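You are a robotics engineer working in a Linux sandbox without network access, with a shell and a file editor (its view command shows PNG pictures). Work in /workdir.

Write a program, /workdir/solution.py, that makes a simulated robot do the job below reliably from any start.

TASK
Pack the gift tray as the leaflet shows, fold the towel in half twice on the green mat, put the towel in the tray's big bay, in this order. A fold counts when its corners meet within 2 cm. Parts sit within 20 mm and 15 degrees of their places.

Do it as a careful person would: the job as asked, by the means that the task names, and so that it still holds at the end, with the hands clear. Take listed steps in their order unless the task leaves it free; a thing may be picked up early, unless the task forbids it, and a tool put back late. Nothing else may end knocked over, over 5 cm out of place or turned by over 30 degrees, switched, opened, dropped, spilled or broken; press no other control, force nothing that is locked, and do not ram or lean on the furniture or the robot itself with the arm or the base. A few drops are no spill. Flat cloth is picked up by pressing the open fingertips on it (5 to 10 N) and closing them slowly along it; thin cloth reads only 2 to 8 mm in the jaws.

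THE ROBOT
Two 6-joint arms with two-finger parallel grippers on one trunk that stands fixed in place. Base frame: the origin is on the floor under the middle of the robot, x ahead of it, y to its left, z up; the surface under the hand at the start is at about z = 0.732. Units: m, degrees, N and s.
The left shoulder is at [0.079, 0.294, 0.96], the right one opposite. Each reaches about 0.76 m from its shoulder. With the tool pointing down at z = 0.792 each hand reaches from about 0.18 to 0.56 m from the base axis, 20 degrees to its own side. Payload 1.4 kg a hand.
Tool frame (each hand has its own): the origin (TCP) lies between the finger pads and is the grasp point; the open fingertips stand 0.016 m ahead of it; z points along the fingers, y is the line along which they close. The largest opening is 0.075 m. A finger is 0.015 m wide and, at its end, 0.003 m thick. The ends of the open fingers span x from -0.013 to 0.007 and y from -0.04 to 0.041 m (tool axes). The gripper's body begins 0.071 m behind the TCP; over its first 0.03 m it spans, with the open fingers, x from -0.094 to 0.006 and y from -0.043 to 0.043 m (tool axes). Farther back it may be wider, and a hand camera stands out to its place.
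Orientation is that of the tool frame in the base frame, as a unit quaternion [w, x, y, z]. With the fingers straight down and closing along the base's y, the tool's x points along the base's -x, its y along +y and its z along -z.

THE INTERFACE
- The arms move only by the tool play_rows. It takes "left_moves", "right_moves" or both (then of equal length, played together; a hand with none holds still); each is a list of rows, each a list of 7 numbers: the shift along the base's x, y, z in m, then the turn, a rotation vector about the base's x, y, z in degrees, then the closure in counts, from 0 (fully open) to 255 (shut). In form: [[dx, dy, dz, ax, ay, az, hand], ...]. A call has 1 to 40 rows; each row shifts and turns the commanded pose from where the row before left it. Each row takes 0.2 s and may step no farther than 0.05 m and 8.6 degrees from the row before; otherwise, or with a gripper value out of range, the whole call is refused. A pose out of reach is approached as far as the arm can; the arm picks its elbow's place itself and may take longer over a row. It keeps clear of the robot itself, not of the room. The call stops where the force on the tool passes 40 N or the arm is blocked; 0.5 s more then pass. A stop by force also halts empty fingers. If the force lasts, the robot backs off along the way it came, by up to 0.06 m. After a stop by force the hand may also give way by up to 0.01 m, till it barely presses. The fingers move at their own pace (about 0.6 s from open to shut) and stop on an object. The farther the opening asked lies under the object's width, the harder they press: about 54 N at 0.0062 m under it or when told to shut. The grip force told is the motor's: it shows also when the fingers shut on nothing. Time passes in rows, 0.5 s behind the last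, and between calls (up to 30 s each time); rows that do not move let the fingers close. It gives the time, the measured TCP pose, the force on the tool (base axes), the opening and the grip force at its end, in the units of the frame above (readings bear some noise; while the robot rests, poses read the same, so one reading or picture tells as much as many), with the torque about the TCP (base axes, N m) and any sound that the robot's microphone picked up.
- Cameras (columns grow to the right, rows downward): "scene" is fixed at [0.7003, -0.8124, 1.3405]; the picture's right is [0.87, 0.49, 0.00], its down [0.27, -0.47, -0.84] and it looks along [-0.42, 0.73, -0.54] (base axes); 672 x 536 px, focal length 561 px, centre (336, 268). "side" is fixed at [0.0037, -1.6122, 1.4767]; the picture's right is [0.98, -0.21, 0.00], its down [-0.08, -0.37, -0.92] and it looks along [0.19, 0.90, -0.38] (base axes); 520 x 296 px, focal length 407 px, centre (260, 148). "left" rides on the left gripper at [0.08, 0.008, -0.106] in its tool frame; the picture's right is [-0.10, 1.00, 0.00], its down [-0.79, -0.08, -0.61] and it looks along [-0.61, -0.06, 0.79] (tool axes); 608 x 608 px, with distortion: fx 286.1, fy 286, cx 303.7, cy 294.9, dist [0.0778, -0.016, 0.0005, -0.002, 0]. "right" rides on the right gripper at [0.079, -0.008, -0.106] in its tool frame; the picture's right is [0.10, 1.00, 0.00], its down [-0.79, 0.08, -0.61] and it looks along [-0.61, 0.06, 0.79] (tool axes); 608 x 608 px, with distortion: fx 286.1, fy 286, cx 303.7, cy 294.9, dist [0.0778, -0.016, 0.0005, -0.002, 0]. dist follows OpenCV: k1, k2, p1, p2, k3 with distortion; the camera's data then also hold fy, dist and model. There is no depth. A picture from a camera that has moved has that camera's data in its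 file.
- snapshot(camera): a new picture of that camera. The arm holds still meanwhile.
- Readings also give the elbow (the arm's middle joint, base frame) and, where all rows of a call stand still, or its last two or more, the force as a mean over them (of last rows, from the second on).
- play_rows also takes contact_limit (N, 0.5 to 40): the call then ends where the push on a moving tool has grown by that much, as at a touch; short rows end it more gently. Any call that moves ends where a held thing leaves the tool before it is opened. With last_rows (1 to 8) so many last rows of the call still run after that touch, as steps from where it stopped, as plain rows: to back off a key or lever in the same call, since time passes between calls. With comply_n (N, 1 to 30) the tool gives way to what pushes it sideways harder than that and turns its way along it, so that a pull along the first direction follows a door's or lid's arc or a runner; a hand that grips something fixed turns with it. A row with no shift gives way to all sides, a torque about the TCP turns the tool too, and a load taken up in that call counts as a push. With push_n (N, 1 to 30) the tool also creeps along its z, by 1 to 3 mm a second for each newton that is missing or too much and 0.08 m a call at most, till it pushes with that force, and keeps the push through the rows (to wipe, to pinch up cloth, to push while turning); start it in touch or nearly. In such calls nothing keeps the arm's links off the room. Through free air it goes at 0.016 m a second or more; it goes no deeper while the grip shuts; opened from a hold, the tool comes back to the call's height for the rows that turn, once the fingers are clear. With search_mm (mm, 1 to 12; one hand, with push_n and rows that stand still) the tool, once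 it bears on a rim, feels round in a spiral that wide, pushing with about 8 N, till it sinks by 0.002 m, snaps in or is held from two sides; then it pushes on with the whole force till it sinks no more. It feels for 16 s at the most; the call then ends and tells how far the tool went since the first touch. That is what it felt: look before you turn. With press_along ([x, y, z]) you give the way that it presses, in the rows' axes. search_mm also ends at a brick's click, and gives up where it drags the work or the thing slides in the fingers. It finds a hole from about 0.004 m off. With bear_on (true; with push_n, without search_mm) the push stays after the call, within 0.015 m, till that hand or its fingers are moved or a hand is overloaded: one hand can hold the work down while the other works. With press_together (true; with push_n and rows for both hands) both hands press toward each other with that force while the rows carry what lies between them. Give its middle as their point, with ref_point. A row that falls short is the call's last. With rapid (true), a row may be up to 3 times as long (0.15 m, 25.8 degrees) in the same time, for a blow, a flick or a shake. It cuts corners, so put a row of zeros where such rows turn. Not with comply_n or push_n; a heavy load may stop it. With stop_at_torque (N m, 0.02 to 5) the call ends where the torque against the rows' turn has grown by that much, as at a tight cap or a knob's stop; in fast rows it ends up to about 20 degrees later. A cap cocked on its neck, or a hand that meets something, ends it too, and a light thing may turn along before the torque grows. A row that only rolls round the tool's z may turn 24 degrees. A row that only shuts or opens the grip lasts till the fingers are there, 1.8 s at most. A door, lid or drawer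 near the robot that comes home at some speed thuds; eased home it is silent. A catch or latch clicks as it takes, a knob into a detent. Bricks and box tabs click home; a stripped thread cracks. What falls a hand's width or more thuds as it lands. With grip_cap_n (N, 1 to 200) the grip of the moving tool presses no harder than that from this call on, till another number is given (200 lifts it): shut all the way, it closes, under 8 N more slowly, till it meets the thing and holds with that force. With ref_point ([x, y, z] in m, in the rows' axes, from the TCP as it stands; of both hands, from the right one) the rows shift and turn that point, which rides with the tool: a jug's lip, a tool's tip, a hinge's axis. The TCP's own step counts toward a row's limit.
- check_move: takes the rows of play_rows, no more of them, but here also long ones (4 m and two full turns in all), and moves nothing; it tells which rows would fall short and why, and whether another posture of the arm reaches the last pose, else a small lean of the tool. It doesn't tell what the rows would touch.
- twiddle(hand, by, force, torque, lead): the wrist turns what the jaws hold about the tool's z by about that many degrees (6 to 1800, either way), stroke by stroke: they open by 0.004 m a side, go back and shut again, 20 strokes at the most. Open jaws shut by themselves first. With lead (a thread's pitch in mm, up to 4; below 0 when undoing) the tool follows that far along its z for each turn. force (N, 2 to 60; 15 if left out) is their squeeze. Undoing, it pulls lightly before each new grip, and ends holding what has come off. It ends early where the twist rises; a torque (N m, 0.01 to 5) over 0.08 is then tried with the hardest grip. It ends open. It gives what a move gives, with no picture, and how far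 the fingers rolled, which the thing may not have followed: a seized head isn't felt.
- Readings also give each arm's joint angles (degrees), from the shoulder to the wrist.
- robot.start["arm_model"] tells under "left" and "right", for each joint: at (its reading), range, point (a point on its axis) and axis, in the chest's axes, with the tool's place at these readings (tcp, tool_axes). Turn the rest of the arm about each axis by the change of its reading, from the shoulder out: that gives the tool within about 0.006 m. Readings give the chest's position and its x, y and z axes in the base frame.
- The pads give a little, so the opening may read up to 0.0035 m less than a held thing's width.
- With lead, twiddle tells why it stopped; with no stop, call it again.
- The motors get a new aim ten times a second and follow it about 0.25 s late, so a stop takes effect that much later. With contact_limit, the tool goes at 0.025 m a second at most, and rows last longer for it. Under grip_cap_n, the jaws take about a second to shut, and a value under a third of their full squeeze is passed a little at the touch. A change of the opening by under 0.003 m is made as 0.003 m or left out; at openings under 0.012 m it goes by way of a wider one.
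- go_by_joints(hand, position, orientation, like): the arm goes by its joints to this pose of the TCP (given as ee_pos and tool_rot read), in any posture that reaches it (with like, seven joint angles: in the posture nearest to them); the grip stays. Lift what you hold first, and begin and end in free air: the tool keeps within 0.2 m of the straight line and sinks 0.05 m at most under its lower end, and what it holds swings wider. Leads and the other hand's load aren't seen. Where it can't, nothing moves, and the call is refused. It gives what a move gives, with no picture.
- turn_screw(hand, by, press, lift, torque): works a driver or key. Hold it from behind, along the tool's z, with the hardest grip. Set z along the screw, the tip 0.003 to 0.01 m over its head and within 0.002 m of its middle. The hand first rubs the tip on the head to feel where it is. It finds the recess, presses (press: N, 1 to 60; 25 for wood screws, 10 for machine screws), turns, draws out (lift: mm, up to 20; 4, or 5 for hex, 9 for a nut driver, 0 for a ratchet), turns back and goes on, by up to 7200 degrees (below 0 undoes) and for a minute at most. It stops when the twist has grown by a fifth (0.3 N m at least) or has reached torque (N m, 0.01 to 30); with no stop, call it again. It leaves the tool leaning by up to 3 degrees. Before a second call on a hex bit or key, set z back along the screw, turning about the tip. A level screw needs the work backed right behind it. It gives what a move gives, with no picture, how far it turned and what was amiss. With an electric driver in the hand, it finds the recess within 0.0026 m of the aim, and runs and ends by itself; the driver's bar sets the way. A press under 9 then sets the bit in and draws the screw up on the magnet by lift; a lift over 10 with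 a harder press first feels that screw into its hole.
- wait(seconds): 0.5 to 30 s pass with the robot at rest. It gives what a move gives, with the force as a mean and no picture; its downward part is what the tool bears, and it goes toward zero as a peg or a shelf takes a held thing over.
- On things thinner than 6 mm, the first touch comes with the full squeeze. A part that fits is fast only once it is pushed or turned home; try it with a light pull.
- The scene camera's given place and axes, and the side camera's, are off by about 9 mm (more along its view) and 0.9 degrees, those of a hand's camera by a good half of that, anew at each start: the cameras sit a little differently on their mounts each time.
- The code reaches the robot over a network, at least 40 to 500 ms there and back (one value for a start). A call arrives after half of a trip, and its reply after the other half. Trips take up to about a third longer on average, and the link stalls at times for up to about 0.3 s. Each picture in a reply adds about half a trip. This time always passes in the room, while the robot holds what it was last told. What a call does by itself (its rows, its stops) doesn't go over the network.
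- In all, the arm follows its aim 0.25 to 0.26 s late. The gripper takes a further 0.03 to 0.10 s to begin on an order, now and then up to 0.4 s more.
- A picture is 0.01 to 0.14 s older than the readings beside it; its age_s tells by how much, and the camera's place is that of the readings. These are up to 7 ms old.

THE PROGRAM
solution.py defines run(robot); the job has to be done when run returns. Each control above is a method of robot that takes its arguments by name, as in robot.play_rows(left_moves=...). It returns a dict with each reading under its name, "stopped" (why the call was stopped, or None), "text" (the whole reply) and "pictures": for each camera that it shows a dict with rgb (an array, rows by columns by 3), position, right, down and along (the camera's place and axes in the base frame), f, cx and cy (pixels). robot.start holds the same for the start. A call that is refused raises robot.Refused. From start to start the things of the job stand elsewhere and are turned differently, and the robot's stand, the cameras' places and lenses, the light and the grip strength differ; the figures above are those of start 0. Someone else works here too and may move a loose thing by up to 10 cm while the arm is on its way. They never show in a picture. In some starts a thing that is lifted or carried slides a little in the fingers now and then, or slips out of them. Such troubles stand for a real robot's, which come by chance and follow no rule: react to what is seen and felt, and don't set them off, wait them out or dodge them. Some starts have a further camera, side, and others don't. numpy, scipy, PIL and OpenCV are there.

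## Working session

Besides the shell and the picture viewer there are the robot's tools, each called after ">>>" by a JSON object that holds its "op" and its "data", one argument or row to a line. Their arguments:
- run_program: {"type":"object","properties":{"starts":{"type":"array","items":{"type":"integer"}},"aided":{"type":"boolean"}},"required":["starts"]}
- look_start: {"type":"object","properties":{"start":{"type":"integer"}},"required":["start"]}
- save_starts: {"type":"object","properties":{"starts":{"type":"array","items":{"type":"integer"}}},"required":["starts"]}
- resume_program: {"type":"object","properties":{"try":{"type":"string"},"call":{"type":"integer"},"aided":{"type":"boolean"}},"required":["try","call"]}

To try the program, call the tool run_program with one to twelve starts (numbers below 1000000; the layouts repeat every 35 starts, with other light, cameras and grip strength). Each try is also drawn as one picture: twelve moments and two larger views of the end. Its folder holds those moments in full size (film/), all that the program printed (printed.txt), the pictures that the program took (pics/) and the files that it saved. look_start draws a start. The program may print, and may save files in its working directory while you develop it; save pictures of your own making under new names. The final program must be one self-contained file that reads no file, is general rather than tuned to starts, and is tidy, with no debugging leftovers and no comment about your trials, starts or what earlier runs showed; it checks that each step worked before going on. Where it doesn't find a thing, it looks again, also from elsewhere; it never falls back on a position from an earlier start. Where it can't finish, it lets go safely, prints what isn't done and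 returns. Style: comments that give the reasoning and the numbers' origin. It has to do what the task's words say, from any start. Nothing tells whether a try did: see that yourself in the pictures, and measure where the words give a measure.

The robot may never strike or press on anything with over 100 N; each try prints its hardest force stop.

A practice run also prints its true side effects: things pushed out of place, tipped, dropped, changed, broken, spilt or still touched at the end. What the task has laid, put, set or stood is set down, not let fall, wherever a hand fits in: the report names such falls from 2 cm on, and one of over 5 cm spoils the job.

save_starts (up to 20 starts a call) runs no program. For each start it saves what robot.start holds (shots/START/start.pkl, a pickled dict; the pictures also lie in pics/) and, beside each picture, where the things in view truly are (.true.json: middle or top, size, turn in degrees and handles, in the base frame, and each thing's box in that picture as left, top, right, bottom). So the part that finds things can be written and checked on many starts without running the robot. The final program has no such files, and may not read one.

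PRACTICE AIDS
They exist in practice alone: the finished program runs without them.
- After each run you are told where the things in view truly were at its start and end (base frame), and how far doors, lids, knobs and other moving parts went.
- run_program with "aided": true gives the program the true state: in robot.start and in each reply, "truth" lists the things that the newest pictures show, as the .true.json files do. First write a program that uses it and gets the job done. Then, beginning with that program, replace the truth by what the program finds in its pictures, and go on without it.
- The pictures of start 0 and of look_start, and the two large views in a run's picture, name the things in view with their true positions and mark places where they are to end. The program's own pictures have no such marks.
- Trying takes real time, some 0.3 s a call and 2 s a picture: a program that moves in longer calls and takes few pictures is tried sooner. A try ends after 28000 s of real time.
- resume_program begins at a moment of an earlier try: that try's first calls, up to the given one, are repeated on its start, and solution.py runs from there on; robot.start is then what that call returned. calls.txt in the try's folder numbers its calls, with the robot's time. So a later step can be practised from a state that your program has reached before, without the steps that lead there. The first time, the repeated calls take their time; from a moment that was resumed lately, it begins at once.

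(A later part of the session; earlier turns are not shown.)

```bash
cd /workdir; ls runs | tail -20; wc -l src/*.py; cat src/k_towel.py
```

```text
031_start21
031_start23
032_start10
032_start21
032_start22
032_start25
032_start27
032_start28
032_start29
032_start30
032_start31
032_start32
034_start31
034_start36
034_start38
034_start40
034_start43
034_start50
034_start52
034_start54
   216 src/a_geom.py
   413 src/b_calib.py
   147 src/c_parts.py
    76 src/d_space.py
   232 src/e_arms.py
   115 src/f_survey.py
   220 src/g_sight.py
   255 src/h_scene.py
   219 src/i_plan.py
   220 src/j_pack.py
   342 src/k_towel.py
    44 src/l_job.py
  2499 total


# ---------------------------------------------------------------------------------------------
# The towel
# ---------------------------------------------------------------------------------------------

LAYER, LOOSE_LAYER = 0.0033, 0.006       # one layer of the towel, pressed and lying loose
OUTSIDE = 0.008          # the outer fingertip lands on the mat this far beyond the edge it pinches
PRESS = {"push_n": 7, "press_along": [0, 0, -1]}      # in the middle of the range that picks up flat cloth
# By the number of layers: how far from the corner the edge is pinched, the opening it takes to
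# gather all the layers, the least that the jaws read when they hold them, and how far beyond the
# fingertips the edge comes to lie when they let go.
Bite = collections.namedtuple("Bite", "inset opening least flap")
BITES = {1: Bite(0.030, 0.032, 0.0015, 0.007), 2: Bite(0.040, 0.046, 0.0052, 0.024), 4: Bite(0.050, 0.074, 0.0098, 0.060)}
# The towel's edges, by the way they face in its own axes. Two of them add up to a corner.
FAR, NEAR, LEFT, RIGHT = np.array([(1, 0), (-1, 0), (0, 1), (0, -1)])
CORNERS = list(itertools.product((-1, 1), repeat=2))
HOP_STEPS = 24
BAY_MIDDLE, BAY_HALF = np.array([0.0, 0.090]), np.array([0.130, 0.090])      # the big bay, in the tray's axes


def patch(origin, first, second, cells, spacing):
    """Points on a grid that reaches so many cells to both sides of its origin, along two directions."""
    u, v = np.mgrid[-cells[0]:cells[0] + 1, -cells[1]:cells[1] + 1] * spacing
    return origin + u[..., None] * first + v[..., None] * second


def fingertips(tool):
    return carry(tool, (0, 0, FINGERTIP_Z))


def steepest_first(views, point):
    """The views that look down on a point within 45 degrees of the vertical."""
    slopes = [(-unit(point - view.camera[:3, 3])[2], view) for view in views]
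    return [view for slope, view in sorted(slopes, key=lambda pair: -pair[0]) if slope > 0.7]


def hop(start, end, height):
    """Tool poses that take a pinched edge over: low, so that the layer below is not dragged along."""
    length = np.linalg.norm((end - start)[:2, 3])
    return [shifted(blend(start, end, share), min(height, 1.2 * share * length, 0.9 * (1 - share) * length) * UP)
            for share in np.linspace(0, 1, HOP_STEPS + 1)[1:]]


class Towel:
    """The towel on the mat: a rectangle with its x away from the robot, of one or more layers."""

    def __init__(self, scene):
        self.scene, self.arms = scene, scene.arms
        self.layers, self.half = 1, TOWEL_HALF
        self.frame, self.space, self.views, self.corners = None, None, [], {}

    def direction(self, facing):
        return self.frame[:3, :2] @ facing

    def corner(self, outward, along):
        return self.corners[tuple(outward + along)]

    # ---- Seeing it

    def covers(self, view, points):
        """1 at points of the mat that a view shows under the towel, -1 at bare ones, 0 at hidden ones.

        Glare on the table is as white as the stripes, so off the mat only blue counts.
        """
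        on_mat = (np.abs(carry(inverse(self.arms.calibration.mat), points)[..., :2]) < MAT_HALF - 0.002).all(-1)
        cloth, blue = (np.float32(view.clear * (2.0 * mask - 1)) for mask in (~(view.green | view.table | view.wood), view.blue))
        # A point is under the towel only if the towel is seen above it at all heights of the pile.
        levels = [view.project(points + height * UP) for height in (0.001, self.layers * LOOSE_LAYER - 0.001)]
        return np.min([np.where(on_mat, sample(cloth, pixels), sample(blue, pixels)) for pixels in levels], axis=0)

    def find_corner(self, views, guess, which):
        """The corner within 4 cm of a guess; None if no view shows one.

        A square of cloth with a bare border on two sides scores 1, a straight edge only 0.75.
        """
        points = patch(guess, *(self.frame[:3, :2] * which).T, (54, 54), 0.001)
        u, v = np.mgrid[-14:15, -14:15]
        inside, border = np.maximum(u, v) < 0, (np.maximum(u, v) > 0) & (np.maximum(u, v) < 7)
        for view in steepest_first(views, guess):
            covered = self.covers(view, points)
            scores = sum(cv2.filter2D(np.float32(sign * covered > 0.5), -1, part / part.sum() / 2)
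                         for sign, part in ((1, inside), (-1, border)))[14:-14, 14:-14]
            if scores.max() > 0.86:
                return points[14:-14, 14:-14][scores > scores.max() - 0.005].mean(0)
        return None

    def find_edge(self, views, point, outward):
        """Where the towel ends on a line through a point, within 2 cm of it; None if no view shows it."""
        points = patch(point, self.direction(outward), np.cross(UP, self.direction(outward)), (48, 24), 0.0005)
        for view in steepest_first(views, point):
            covered = self.covers(view, points).mean(1)
            k = covered.cumsum().argmax()
            if 8 <= k < len(covered) - 9 and covered[k - 8:k].mean() > 0.3 and covered[k + 1:k + 9].mean() < -0.3:
                return points[k:k + 2].mean((0, 1))
        return None

    def measure(self):
        """Look at the towel from above, find its rectangle, and then each of the corners."""
        self.space, self.views = self.scene.space(), []

        def look_at(spot, distance):
            self.views += filter(None, [self.scene.look_at(spot, distance, steep=True)])

        for side in (LEFT, RIGHT):
            look_at(carry(self.frame, np.r_[0.6 * side * self.half, 0]), 0.28)
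        points = np.dstack([TABLE_GRID.points, np.full(TABLE_GRID.shape, MAT_Z)])
        covered = sum((self.covers(view, points) for view in self.views), np.zeros(TABLE_GRID.shape))
        covered[(np.abs(TABLE_GRID.local(self.arms.calibration.mat)) > MAT_HALF + 0.005).any(-1)] = -0.5
        x, y, yaw = find_rectangle(covered, self.half, yaw_of(self.frame) + np.arange(-30, 31, 2))
        self.frame = flat_pose(x, y, MAT_Z, yaw)
        beyond = (np.abs(TABLE_GRID.local(self.frame)) - self.half).max(-1)
        if max(np.sum(covered[beyond < -0.012] < -0.5), np.sum(covered[beyond > 0.02] > 0.5)) > 0.03 * np.sum(beyond < 0):
            raise Trouble("the towel does not lie on the mat as it should")
        for which in CORNERS:
            guess = carry(self.frame, np.r_[which * self.half, 0])
            if self.find_corner(self.views, guess, which) is None:
                look_at(guess, 0.2)
            self.corners[which] = guess
            self.update_corner(self.views, which)

    def edge_point(self, outward, along):
        """The point of the edge that faces `outward` that is a bite's inset from the edge `along`."""
        point = self.corner(outward, along) - BITES[self.layers].inset * self.direction(along)
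        found = self.find_edge(self.views, point, outward)
        return point if found is None else found

    def update_corner(self, views, which):
        found = self.find_corner(views, self.corners[tuple(which)], which)
        if found is not None:
            self.corners[tuple(which)] = found

    # ---- Holding it

    def usable(self, hand, tool, opening):
        """Whether the arm can come down to this pose at the cloth."""
        path = self.arms.reach(hand, [shifted(tool, height * UP) for height in (0.0, 0.008, 0.05)], room=3.0)
        return path is not None and all(self.arms.headroom(hand, joints, self.space, margin, width) > 0 for joints, margin, width
                                        in zip(path[1:], (0.004, TRAVEL_MARGIN), (opening, OPEN)))

    def pinch_pose(self, hand, outward, along, skews):
        """The pose in which a hand pinches an edge, facing along it, and its skew.

        The hand is banked so that one fingertip is on the mat and the other on the cloth. It is
        tilted, and turned outwards by a skew, as far as the arm needs to reach.
        """
        opening, side = BITES[self.layers].opening, outward[1] * along[0] - outward[0] * along[1]
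        point = self.edge_point(outward, along) + (0.001 + self.layers * LAYER / 2) * UP
        bank = math.degrees(math.asin(self.layers * LAYER / opening))
        for skew, tilt in sorted(itertools.product(skews, range(-24, 45, 4)), key=lambda a: a[0] + 1.2 * abs(a[1] - 8)):
            closing = rot_z(-side * skew) @ self.direction(outward)
            tool = tip_pose(point + (OUTSIDE - opening / 2) * closing,
                            math.degrees(math.atan2(closing[1], closing[0])) + 90 * side, tilt, side * bank)
            if self.usable(hand, tool, opening):
                return tool, skew
        raise Trouble(f"the {hand} hand cannot reach the towel's edge")

    def pinch(self, outward, corners, tools):
        """Gather an edge between the fingertips and lift it a little.

        Returns how far from its corner each hand holds it; None if one holds nothing.
        """
        arms, bite, hands = self.arms, BITES[self.layers], list(tools)
        for hand in HANDS:
            if hand != hands[0]:
                arms.travel(hand, PARKED[hand], self.space)
        for hand, along in corners.items():
            arms.travel(hand, arms.reach(hand, [shifted(tools[hand], 0.05 * UP)])[0], self.space)
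            planned, view = self.edge_point(outward, along), self.scene.look(hand)
            seen = self.find_edge([view], planned, outward)
            if seen is not None and np.linalg.norm(seen - planned) > 0.012:
                return None
        arms.grip(hands, bite.opening, rows=2)
        for height in (0.008, 0.008, 0.0):
            arms.move({hand: [shifted(tool, height * UP)] for hand, tool in tools.items()}, pace=0.3)
        arms.grip(hands, bite.opening, rows=5, **PRESS)
        insets = {hand: (self.corner(outward, along) - fingertips(arms.tool(hand))) @ self.direction(along)
                  for hand, along in corners.items()}
        # The press stays while the jaws shut, unless a stop ends it. They shut by 4 mm a row, but
        # under 12 mm by 6: there, the gripper may leave a small step out.
        for press in ({}, PRESS):
            steps = np.r_[np.arange(max(arms.opening[hand] for hand in hands) - 0.004, 0.011, -0.004), 0.006, 0, 0]
            if not arms.send({hand: [np.eye(4)] * (len(steps) + 1) for hand in hands}, dict.fromkeys(hands, steps), **press):
                break
        for _ in range(2):      # the first stroke may do no more than take back the press
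            arms.move({hand: [shifted(arms.tool(hand), (tools[hand][2, 3] + 0.02 - arms.tool(hand)[2, 3]) * UP)]
                       for hand in hands}, pace=0.3)
        if self.holds(hands):
            return insets
        self.let_go(tools)
        return None

    def holds(self, hands):
        return all(self.arms.opening[hand] > BITES[self.layers].least and self.arms.squeeze[hand] > 5 for hand in hands)

    def let_go(self, tools):
        """Lay the pinched cloth down at these poses, open the jaws slowly and rise from it."""
        arms = self.arms
        for _ in range(2):
            arms.move({hand: [tool] for hand, tool in tools.items()}, pace=0.3)
        arms.grip(list(tools), min(BITES[self.layers].opening + 0.012, OPEN), rows=4)
        for hand in tools:
            arms.rise(hand, 0.07, pace=0.4)

    def left_behind(self, view, outward, along):
        """Whether a view shows cloth still lying at a corner that should have been lifted."""
        inward = -self.direction(outward), -self.direction(along)
        return self.covers(view, patch(self.corner(outward, along) + 0.012 * sum(inward), *inward, (8, 8), 0.001)).mean() > 0.6

    # ---- Folding it

    def landing_point(self, outward, along, inset):
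        """Where the fingertips have to go for the corner they hold to meet the opposite one."""
        offset = self.direction(BITES[self.layers].flap * outward - inset * along)
        return self.corner(-outward, along) + offset + (0.007 + self.layers * LAYER) * UP

    def landing_pose(self, hand, outward, along, start, skew, height):
        """The pose in which a hand lays the edge it has pinched on the opposite one.

        Turned over, the cloth has its skew mirrored. The hand leans so that the edge falls outwards.
        """
        side, across = outward[1] * along[0] - outward[0] * along[1], self.direction(outward)
        point = self.landing_point(outward, along, BITES[self.layers].inset)
        heading = math.degrees(math.atan2(across[1], across[0]))
        options = itertools.product(range(-10, 50, 5), range(-40, 25, 5), range(-24, 45, 4))
        for turn, bank, tilt in sorted(options, key=lambda a: 1.5 * abs(a[0] - skew) + abs(a[1] - 15) + abs(a[2] - 8)):
            tool = tip_pose(point, heading + side * (90 + turn), tilt, -side * bank)
            if self.usable(hand, tool, 0.03) and self.arms.reach(hand, hop(start, tool, height), -1.0) is not None:
                return tool
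        raise Trouble(f"the {hand} hand cannot lay the towel's edge down")

    def try_to_fold(self, outward, corners, skews, height, bias):
        """One attempt at a fold. If the cloth is not held, it is laid back; tells whether it is over."""
        arms, starts, ends = self.arms, {}, {}
        for hand, along in corners.items():
            starts[hand], skew = self.pinch_pose(hand, outward, along, skews)
            ends[hand] = self.landing_pose(hand, outward, along, starts[hand], skew, height)
        insets = self.pinch(outward, corners, starts)
        if insets is None:
            return False
        paths = {hand: hop(arms.tool(hand), ends[hand], height) for hand in corners}
        last = round(0.075 / self.half[abs(outward[1])] / 2 * HOP_STEPS)      # the steps of the last 75 mm
        arms.move({hand: path[:-last] for hand, path in paths.items()}, pace=0.4)
        # The lower layer slides on the mat as it is pinched and lifted, so see where it is now.
        shifts, lost = {}, not self.holds(corners)
        for hand, along in corners.items():
            view = self.scene.look(hand)
            self.update_corner([view], along - outward)
            lost |= self.left_behind(view, outward, along)
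            landing = self.landing_point(outward, along, insets[hand]) + self.direction(bias[hand])
            shifts[hand] = (landing - fingertips(ends[hand])) * (1, 1, 0)
        if lost:
            arms.move({hand: hop(arms.tool(hand), starts[hand], 0.02) for hand in corners}, pace=0.4)
            self.let_go(starts)
            return False
        for hand, shift in shifts.items():
            paths[hand] = [shifted(tool, share * shift) for tool, share in zip(paths[hand][-last:], np.linspace(0.4, 1, last))]
        arms.move(paths, pace=0.3)
        self.let_go({hand: path[-1] for hand, path in paths.items()})
        return True

    def fold(self, outward, corners, skews, height, bias):
        """Take the edge that faces `outward` over to the opposite one; each hand holds one corner."""
        for _ in range(4):
            if self.try_to_fold(outward, corners, skews, height, bias):
                break
            self.measure()
        else:
            raise Trouble("the towel could not be held")
        self.frame = shifted(self.frame, -self.direction(outward * self.half / 2))
        self.layers, self.half = 2 * self.layers, self.half * (1 - np.abs(outward) / 2)
        self.measure()

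    def fold_first(self):
        """The far edge onto the near one, with both hands.

        The hands part by 6 mm to take up slack. The upper layer is laid a little to the right, as
        the second fold will push its left edge out by 16 mm on the inside of the bend.
        """
        self.frame = self.arms.calibration.mat
        self.measure()
        self.fold(FAR, {"right": RIGHT, "left": LEFT}, range(0, 50, 5), 0.055,
                  {"right": 0.012 * RIGHT + 0.002 * NEAR, "left": 0.006 * RIGHT + 0.002 * FAR})

    def fold_second(self):
        """The left end onto the right one, held near its loose corners."""
        self.fold(LEFT, {"left": NEAR}, [0], 0.08, {"left": 0.001 * RIGHT})

    # ---- Putting it in the tray

    def hanging_pose(self, point, heading, lean=0):
        """The pose in which the right hand holds the towel at this point, as near to this lean as it can."""
        options = itertools.product(range(-20, 50, 5), range(-45, 46, 5))
        for tilt, bank in sorted(options, key=lambda a: abs(a[0] - 5) + abs(a[1] - lean)):
            tool = tip_pose(point, heading, tilt, bank)
            joints = self.arms.reach("right", [tool], room=4.0)
            if joints is not None and self.arms.headroom("right", joints[0], self.space, 0.004, 0.012) > 0:
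                return tool
        raise Trouble("the right hand cannot carry the towel to the tray")

    def try_to_lift(self):
        """Pinch the end with the four corners and peel it up; tells whether the towel hangs from the hand."""
        arms, tools = self.arms, {"right": self.pinch_pose("right", RIGHT, NEAR, [0])[0]}
        spot = self.edge_point(RIGHT, NEAR) + self.direction(0.09 * LEFT)
        peeled, hanging = (self.hanging_pose(spot + height * UP, yaw_of(self.frame)) for height in (0.075, 0.205))
        if self.pinch(RIGHT, {"right": NEAR}, tools) is None:
            return False
        arms.move({"right": [peeled]}, pace=0.4)
        if self.left_behind(self.scene.look("right"), RIGHT, NEAR) or not self.holds(["right"]):
            self.let_go(tools)
            return False
        arms.move({"right": [hanging]}, pace=0.5)
        return True

    def stow(self):
        """Lay the hanging towel along the big bay, its crease first, so that the corners stay together."""
        arms, tray, bite = self.arms, self.arms.calibration.tray, BITES[self.layers]
        # The towel hangs with its middle under the jaws, and ends with its middle in that of the bay.
        x, y = self.half[1] - bite.flap - 0.003, BAY_MIDDLE[1] - self.half[0] + bite.inset
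        way = [(x - 0.125, BAY_MIDDLE[1], 0.2, 0), (x - 0.125, BAY_MIDDLE[1], 0.145, 0), (x, y, 0.028, 12)]
        over, touching, laid = (self.hanging_pose(carry(tray, point), yaw_of(tray) + 90, lean) for *point, lean in way)
        for _ in range(4):
            if self.try_to_lift():
                break
            self.measure()
        else:
            raise Trouble("the folded towel could not be held")
        arms.follow({"right": joint_line(arms.joints["right"], arms.reach("right", [over])[0])}, pace=0.5)
        arms.move({"right": pose_line(over, touching, laid)[1:]}, pace=0.3)
        self.let_go({"right": laid})
        self.check_stowed()

    def check_stowed(self):
        """The folded towel has to hide its own area of the bay's floor, and nothing of the rim."""
        tray = self.arms.calibration.tray
        view = self.scene.look_at(carry(tray, np.r_[BAY_MIDDLE, 0]), 0.28, steep=True) or self.scene.look("right")
        cells = patch(np.r_[BAY_MIDDLE, TRAY_TOP_Z - TRAY_FLOOR_Z], *np.eye(3)[:2], (53, 37), 0.0025)
        beyond = (np.abs(cells[..., :2] - BAY_MIDDLE) - BAY_HALF).max(-1)
        on_rim, inside = (sample(np.float32(view.blue), view.project(carry(tray, cells - drop * UP))) for drop in (0, 0.008))
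        share = inside[beyond < 0].mean() * BAY_HALF.prod() / self.half.prod()
        if on_rim[beyond > 0].mean() > 0.1 or not 0.6 < share < 1.15:      # a sixth of the towel is white
            raise Trouble("the towel does not lie folded in the big bay")
```

```bash
cd /workdir; cat src/l_job.py; cat src/e_arms.py; cat dev/build.py dev/e12.py dev/e15.py
```

```text
# ---------------------------------------------------------------------------------------------
# The job
# ---------------------------------------------------------------------------------------------

def check_tray(scene):
    """Look over the packed parts, since one may have pushed another, and set right what is amiss."""
    for _ in range(3):
        view = scene.look_at(carry(scene.arms.calibration.tray, (0.02, -0.09, 0)), 0.28, steep=True)
        if view is None or all(scene.recheck(part, view) and scene.is_packed(part) for part in scene.parts):
            return
        for part in scene.parts:
            pack(scene, part)


def withdraw(scene):
    """Set down what a hand still holds, and take both hands well clear."""
    arms, space = scene.arms, scene.space()
    for hand in HANDS:
        with contextlib.suppress(Trouble, arms.robot.Refused):
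            if arms.squeeze[hand] > 5:
                arms.rise(hand, 0.015 - space.headroom(carry(arms.tool(hand), hand_points(OPEN)), 0.0), pace=0.2)
                arms.grip([hand], OPEN, rows=4)
            if arms.tool(hand)[2, 3] < SAFE_Z - 0.01:
                arms.rise(hand, SAFE_Z - arms.tool(hand)[2, 3])
            arms.travel(hand, PARKED[hand], space)


def run(robot):
    scene = Scene(Arms(robot))
    towel = Towel(scene)
    steps = [("finding the things", scene.explore)]
    steps += [(f"packing the {part.name}", functools.partial(pack, scene, part)) for part in scene.parts]
    steps += [("checking the tray", functools.partial(check_tray, scene)), ("the first fold", towel.fold_first),
              ("the second fold", towel.fold_second), ("putting the towel in the big bay", towel.stow)]
    try:
        while steps:
            steps[0][1]()
            steps.pop(0)
    except (Trouble, robot.Refused) as trouble:
        print(f"Stopped because {trouble}. Not done: {', '.join(name for name, _ in steps)}.")
    finally:
        withdraw(scene)


# ---------------------------------------------------------------------------------------------
# Moving the arms
# ---------------------------------------------------------------------------------------------

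ROW_SHIFT, ROW_TURN = 0.040, 7.0     # per row at full pace, safely under 0.05 m and 8.6 degrees
STRETCHED_ELBOW = 50.0
TRAVEL_MARGIN = 0.010                # the hand trails its path by about this much at full pace


def joint_line(*corners):
    """Joint angles along straight lines between the corners, at most 2 degrees apart."""
    return np.vstack([np.linspace(a, b, 2 + int(np.abs(b - a).max() / 2))
                      for a, b in zip(corners, corners[1:])])


def pose_line(*corners):
    """Poses along straight lines between the corners, at most 8 mm and 3 degrees apart."""
    poses = [corners[0]]
    for a, b in zip(corners, corners[1:]):
        distance, angle = gap(a, b)
        count = 1 + int(max(distance / 0.008, angle / 3))
        poses += [blend(a, b, k / count) for k in range(1, count + 1)]
    return poses


class Arms:
    """Both arms, commanded in true coordinates.

    Every move is reckoned from where the readings put the arm, so errors of tracking never add up.
    """

    def __init__(self, robot):
        self.robot = robot
        self.calibration = Calibration()
        self.joints, self.opening, self.squeeze, self.force = {}, {}, {}, {}
        self.slack = {hand: np.zeros(6) for hand in HANDS}
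        self.asked_opening = {hand: OPEN for hand in HANDS}
        self.gains = {hand: np.ones(3) for hand in HANDS}      # each camera's white balance
        self.read(robot.start)

    def read(self, reply):
        for hand in HANDS:
            joints = np.delete(reply[hand + "_joint angles"], 2)
            moved = joints - self.joints.get(hand, joints)
            self.slack[hand] = np.where(abs(moved) > 0.25, -BACKLASH * np.sign(moved), self.slack[hand])
            self.joints[hand] = joints
            self.opening[hand] = reply[hand + "_gripper_width"]
            self.squeeze[hand] = reply[hand + "_grasp_force"]
            self.force[hand] = np.array(reply[hand + "_contact_force"])

    def tool(self, hand):
        return self.calibration.true_tool(hand, self.joints[hand], self.slack[hand])

    def reach(self, hand, tools, room=1.0):
        """The joint angles along a run of tool poses; None if the arm cannot follow it."""
        path = []
        for tool in tools:
            joints = self.calibration.joints_for(hand, tool)
            if joint_room(joints) < room or (path and np.abs(joints - path[-1]).max() > 60):
                return None
            path.append(joints)

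    def above(self, hand, tool, height):
        """The pose that much higher, drawn in a little if the arm is at full stretch; else None."""
        inward = unit((ARM_BASE[hand] - tool[:3, 3]) * (1, 1, 0))
        poses = (shifted(tool, height * UP + pull * inward) for pull in np.arange(0, 0.005 + abs(height) / 3, 0.003))
        return next((lifted for lifted in poses if self.reach(hand, [lifted]) is not None), None)

    def headroom(self, hand, joints, space, margin, opening, load=()):
        """How far the arm, and a load given in tool axes, stay above things within the margin."""
        tool = self.calibration.true_tool(hand, joints)
        links = carry(tool @ inverse(arm_chain(hand, joints)[0]), link_points(hand, joints))
        own = np.vstack([hand_points(round(opening, 3)), np.reshape(load, (-1, 3))])
        points = np.vstack([carry(tool, own), links])
        low, high = OTHER_ARM[hand]
        return -1.0 if ((points > low) & (points < high)).all(1).any() else space.headroom(points, margin)

    def is_free(self, hand, path, space, opening, load=()):
        """Whether a path keeps its distance, which may shrink within 6 degrees of its ends."""
        from_ends = np.minimum(np.abs(path - path[0]).max(1), np.abs(path - path[-1]).max(1))
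        for k in np.argsort(np.arange(len(path)) % 5, kind="stable"):     # coarse first
            margin = TRAVEL_MARGIN if from_ends[k] > 6 else 0.0
            if from_ends[k] > 1 and self.headroom(hand, path[k], space, margin, opening, load) < margin:
                return False
        return True

    def send(self, poses, openings, **options):
        """Play rows through the given poses (as the robot reads them); tells why it stopped."""
        rows = {}
        for hand, run in poses.items():
            closures = np.interp(openings[hand], (0, OPEN), (255, 0))
            rows[hand] = [[*map(float, b[:3, 3] - a[:3, 3]),
                           *map(float, rotation_vector(b[:3, :3] @ a[:3, :3].T)), round(closure)]
                          for a, b, closure in zip(run, run[1:], map(float, closures))]
            self.asked_opening[hand] = openings[hand][-1]
        for first in range(0, max(map(len, rows.values())), 40):
            reply = self.robot.play_rows(
                **{hand + "_moves": rows[hand][first:first + 40] for hand in rows}, **options)
            self.read(reply)
            if reply["stopped"]:
                return reply["stopped"]
        return None

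    def follow(self, paths, pace=1.0, opening=None, **options):
        """Follow joint paths of equal length, starting and ending gently."""
        paths = {hand: np.vstack([self.joints[hand], path]) for hand, path in paths.items()}
        steps = []
        for hand, path in paths.items():
            poses = [arm_chain(hand, joints)[0] for joints in path]
            gaps = np.array([gap(a, b) for a, b in zip(poses, poses[1:])])
            steps.append((gaps / (ROW_SHIFT, ROW_TURN)).max(1) / pace + 1e-9)
        progress = np.r_[0, np.max(steps, axis=0).cumsum()]
        # A row at the end lets the arm come to rest; stretched out, it swings for a second more.
        stretched = min(path[-1, 2] for path in paths.values()) < STRETCHED_ELBOW
        rows = np.r_[0, 0.5, np.ones(int(progress[-1])), 0.5, np.zeros(6 if stretched else 1)].cumsum()
        rows *= progress[-1] / rows[-1]
        poses, openings = {}, {}
        for hand, path in paths.items():
            joints = np.array([np.interp(rows, progress, column) for column in path.T]).T
            poses[hand] = [arm_chain(hand, row)[0] for row in joints]
            openings[hand] = [self.asked_opening[hand] if opening is None else opening] * (len(rows) - 1)
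        return self.send(poses, openings, **options)

    def move(self, runs, pace=0.5, **options):
        """Take each tool in a straight line through its poses; tells why it stopped."""
        count = max(len(pose_line(self.tool(hand), run[0])) for hand, run in runs.items())
        paths = {}
        for hand, run in runs.items():
            lead_in = [blend(self.tool(hand), run[0], k / count) for k in range(1, count)]
            paths[hand] = self.reach(hand, lead_in + list(run), room=-3.0)
            if paths[hand] is None:
                raise Trouble(f"the {hand} arm cannot reach where it should go")
        return self.follow(paths, pace, **options)

    def arrive(self, hand, goal, strokes=3):
        """Go slowly to a pose near things; tells whether nothing kept the tool from getting there.

        Friction leaves a stroke up to 5 mm off, with the arm stretched up to 15 mm, so more strokes
        follow. A stroke that ends much farther off has met something.
        """
        stretched = int(self.joints[hand][2] < STRETCHED_ELBOW)
        limit = 0.020 if stretched else 0.012
        for _ in range(strokes + stretched):
            distance, angle = gap(self.tool(hand), goal)
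            if distance < 0.15 * limit and angle < 1.5:
                break
            if self.move({hand: [goal]}, pace=0.2) or gap(self.tool(hand), goal)[0] > limit:
                return False
        return self.tool(hand)[2, 3] - goal[2, 3] < limit / 2

    def rise(self, hand, height, pace=0.3):
        """Lift or lower the hand, as far as it can be; tells why it stopped."""
        tools = [self.above(hand, self.tool(hand), step) for step in np.linspace(0, height, 7)[1:]]
        tools = [tool for tool in tools if tool is not None]
        return self.move({hand: tools}, pace) if tools else None

    def grip(self, hands, opening, rows=1, **options):
        """Change the opening over a number of rows while the hands stand still."""
        return self.send({hand: [np.eye(4)] * (rows + 1) for hand in hands},
                         {hand: np.linspace(self.asked_opening[hand], opening, rows + 1)[1:]
                          for hand in hands}, **options)

    def route(self, hand, goal, space, opening):
        """A free joint path to the goal: straight if possible, else with the arm drawn up and aside."""
        start = self.joints[hand]

        def aside(joints, up, out=0, swing=0):
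            joints = joints + up * np.array([0, -1, 0.3, 0.4, 0, 0]) + (swing, out, -out, 0, 0, 0)
            return np.clip(joints, JOINT_RANGE[:, 0] + 2, JOINT_RANGE[:, 1] - 2)

        steps = sorted(itertools.product((8, 16, 0, 28), (0, 12, 24, -12), (0, 8, 20, -10)), key=np.linalg.norm)
        detours = [[aside((start + goal) / 2, up)] for up in (0, 8, 16)]
        detours += [[aside(start, *step), aside(goal, *step)] for step in steps]
        detours += [[aside(start, *step), PARKED[hand], aside(goal, *step)] for step in steps]
        paths = (joint_line(start, *detour, goal) for detour in detours)
        return next((path for path in paths if self.is_free(hand, path, space, opening)), None)

    def travel(self, hand, goal, space, opening=OPEN):
        """Take the empty hand through free air to these joint angles."""
        if np.abs(goal - self.joints[hand]).max() < 1 and abs(opening - self.opening[hand]) < 0.004:
            return
        for _ in range(2):
            path = self.route(hand, goal, space, max(opening, self.opening[hand]))
            if path is None:
                raise Trouble(f"the {hand} arm finds no free way")
            stopped = self.follow({hand: path}, opening=opening)
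            if not stopped and gap(self.tool(hand), self.calibration.true_tool(hand, goal))[0] < 0.02:
                return
        raise Trouble(f"the {hand} arm was stopped on its way")

    def picture(self, hand):
        view = View(self.robot.snapshot(camera=hand)["pictures"][hand], hand, self.joints[hand],
                    self.slack[hand], self.opening[hand])
        return self.prepare(view)

    def prepare(self, view):
        view.classify(self.gains[view.hand])
        view.mask_hand(self.calibration.mount(view.hand))
        self.calibration.locate(view)
        return view


def posture(hand, x, y, z, heading, tilt, bank):
    return solve_arm(hand, pose((x, y, z), tool_axes(heading, tilt, bank)))


# Out of the other arm's way and high above everything, in front of the own shoulder.
PARKED = {"left": posture("left", 0.29, 0.31, 0.97, 0, 5, 0),
          "right": posture("right", 0.28, -0.42, 0.97, -25, 5, 0)}


def parking_box(hand):
    """The corners of a box around the parked hand and its wrist, with 2 cm to spare."""
    points = np.vstack([carry(arm_chain(hand, PARKED[hand])[0], hand_points(OPEN)), link_points(hand, PARKED[hand])])
    return points.min(0) - 0.02, points.max(0) + 0.02


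OTHER_ARM = {"left": parking_box("right"), "right": parking_box("left")}

# Where the arms look from before anything is known (x, y, z, heading, tilt, bank): high and near
# the robot. Together these views cover the table and turn every joint both ways.
SURVEY = {"left": [(0.42, 0.30, 1.02, 25, 25, 0), (0.44, 0.20, 1.00, -10, 25, 0),
                   (0.48, 0.29, 0.93, -35, 15, -10), (0.45, 0.06, 0.86, -65, 25, -20),
                   (0.23, 0.03, 0.87, -10, 15, -10), (0.34, 0.20, 1.00, -45, 40, 5),
                   (0.23, 0.23, 0.87, 5, -25, -20), (0.30, 0.26, 0.97, 30, 0, 0)],
          "right": [(0.42, -0.15, 1.00, 10, 25, 0), (0.46, 0.00, 0.98, 95, 35, 0),
                    (0.32, -0.21, 0.92, 95, 10, -30), (0.34, -0.33, 0.87, 70, 30, 15),
                    (0.42, -0.54, 0.90, 35, 15, 0), (0.40, -0.42, 1.00, -15, 20, 0),
                    (0.30, -0.24, 0.88, -65, -5, 30)]}
import glob,sys
def source(upto='z'):
    return ''.join(open(f).read() for f in sorted(glob.glob('/workdir/src/[a-z]_*.py')) if f.split('/')[-1][0]<=upto)
def load(upto='z'):
    import types; m=types.ModuleType('sol'); sys.modules['sol']=m; open('/workdir/dev/_sol.py','w').write(source(upto)); exec(compile(source(upto),'/workdir/dev/_sol.py','exec'),m.__dict__); return m
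if __name__=='__main__':
    s=source()
    for f in sys.argv[1:]: s+='\n'+open('/workdir/dev/'+f).read()
    open('/workdir/solution.py','w').write(s)
def mm(arms,p): return (carry(inverse(arms.calibration.mat),p)*1e3).round(1).tolist()
def tcorners(tap,arms,label='',snap=False):
    if snap and 'towel' in tap.T: tap.snapshot('scene')
    if 'towel' not in tap.T: return np.zeros((4,3))
    t=tap.T['towel']; G=gauge(arms,tap.T); c=carry(G,np.array(t.get('own_corners') or t['corners']))
    L=carry(inverse(arms.calibration.mat),c)*1e3; d=lambda i,j:(L[i]-L[j])[:2].round().astype(int).tolist()
    out('TOWEL',label,L.round().astype(int).tolist(),'c1-c0',d(1,0),'c2-c3',d(2,3),'c2-c0',d(2,0),'c3-c0',d(3,0))
    return L
def flat_spread(L): return round(max(np.linalg.norm((a-b)[:2]) for a in L for b in L))
def _meas(T,a,r,t):
    f=inverse(T.arms.calibration.mat)@T.frame; out('MEASURED',T.layers,(f[:2,3]*1e3).round(),round(yaw_of(f),1),[mm(T.arms,c)[:2] for c in T.corners.values()]); tcorners(T.arms.robot,T.arms,'m%d'%T.layers)
    T.arms.robot.log[-1].update(towel=(T.layers,T.frame,T.half))
spy(Towel,'measure',_meas)
def _pinch(T,a,r,t):
    out('PINCH' if r else '!PINCH FAILED',T.layers,[T.arms.opening[h] for h in a[2]],r and {h:round(p*1e3,1) for h,p in r.items()},'corners',[mm(T.arms,T.corner(a[0],al))[:2] for al in a[1].values()])
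spy(Towel,'pinch',_pinch)
spy(Towel,'left_behind',lambda T,a,r,t:r and out('!LEFT BEHIND'))
def _pose(T,a,r,t,n):
    R=(r[0] if isinstance(r,tuple) else r); out(n,a[0] if isinstance(a[0],str) else '',mm(T.arms,carry(R,(0,0,.016))),'z',R[:3,2].round(2),'y',R[:3,1].round(2),r[1] if isinstance(r,tuple) else '')
for _n in ('pinch_pose','landing_pose','hanging_pose'): spy(Towel,_n,lambda T,a,r,t,_n=_n:_pose(T,a,r,t,_n))
_look=Scene.look
def _tl(s,h):
    v=_look(s,h)
    if getattr(s,'tw',0) and s.arms.opening[h]<.015: tcorners(s.arms.robot,s.arms,'held'); out('  tip',mm(s.arms,carry(v.tool,(0,0,.016))))
    return v
Scene.look=_tl
_grip=Arms.grip
def _tg(s,hands,opening,rows=1,**o):
    rel=rows==4 and opening>.04 and 'towel' in s.robot.T and getattr(s,'tw',0)
    if rel:
        for h in hands: s.picture(h)
        tcorners(s.robot,s,'landed'); out('  LANDED',{h:mm(s,carry(s.tool(h),(0,0,.016))) for h in hands})
    return _grip(s,hands,opening,rows,**o)
Arms.grip=_tg
def variant(options):
    import os,random; v=random.Random(os.urandom(8)).choice(options); out('VARIANT',v); print('V',v,end=' '); return v
def towel_part(tap,sc):
    arms=sc.arms; sc.tw=arms.tw=1; T=Towel(sc); T.measure(); checkpoint(tap,T)
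    T.fold(FAR,{'right':RIGHT,'left':LEFT},range(0,50,5),.055,{'right':.012*RIGHT,'left':.003*RIGHT}); checkpoint(tap,T); L=tcorners(tap,arms); print('F1',(L[1]-L[0])[:2].round(),(L[2]-L[3])[:2].round(),end=' ')
    T.fold(LEFT,{'left':NEAR},[0],.08,{'left':.001*RIGHT}); checkpoint(tap,T); L=tcorners(tap,arms); print('F2',(L[1:]-L[0])[:,:2].round().astype(int).tolist(),flat_spread(L),end=' ')
    globals()['PEEL']=variant((0.,.05,.09)); T.stow(); sc.look_at(carry(arms.calibration.tray,(0,.09,0)),.28,steep=True); L=tcorners(tap,arms,'stowed'); print('S',(L[1:]-L[0])[:,:2].round().astype(int).tolist(),flat_spread(L))
    for h in HANDS: sc.go(h,PARKED[h])
def experiment(tap,arms):
    sc=Scene(arms); sc.explore(); towel_part(tap,sc)
# the whole job, with logs
import resource
SC=[]
spy(Scene,'__init__',lambda s,a,r,t:SC.append(s))
def rss(): return resource.getrusage(resource.RUSAGE_SELF).ru_maxrss//1024
spy(Scene,'explore',lambda s,a,r,t:(checkpoint(s.arms.robot,s),out('RSS',rss())))
_pack=pack
def pack(sc,p): _pack(sc,p); checkpoint(sc.arms.robot,sc)
def _f1(T,a,r,t): L=tcorners(T.arms.robot,T.arms); out('F1',(L[1]-L[0])[:2].round(),(L[2]-L[3])[:2].round()); checkpoint(T.arms.robot,T)
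def _f2(T,a,r,t): L=tcorners(T.arms.robot,T.arms); out('F2',(L[1:]-L[0])[:,:2].round().astype(int).tolist(),flat_spread(L)); checkpoint(T.arms.robot,T)
def _st(T,a,r,t): L=tcorners(T.arms.robot,T.arms); out('FS',(L[1:]-L[0])[:,:2].round().astype(int).tolist(),flat_spread(L))
spy(Towel,'fold_first',_f1); spy(Towel,'fold_second',_f2); spy(Towel,'stow',_st)
def experiment(tap,arms):
    try: real_run(tap)
    except Exception: out(traceback.format_exc()); print(traceback.format_exc()[-300:])
    out('RSS',rss()); tap.snapshot('scene'); sc=SC[0]; txt=[]
    for p in sc.parts:
        F,t=part_truth(tap,sc.arms,p)
        if F is not None: F=inverse(sc.arms.calibration.tray)@F; txt+=[p.name,((F[:2,3]-p.place)*1e3).round(),round(yaw_of(F))]
    out('PARTS',*txt); return sc.arms
```

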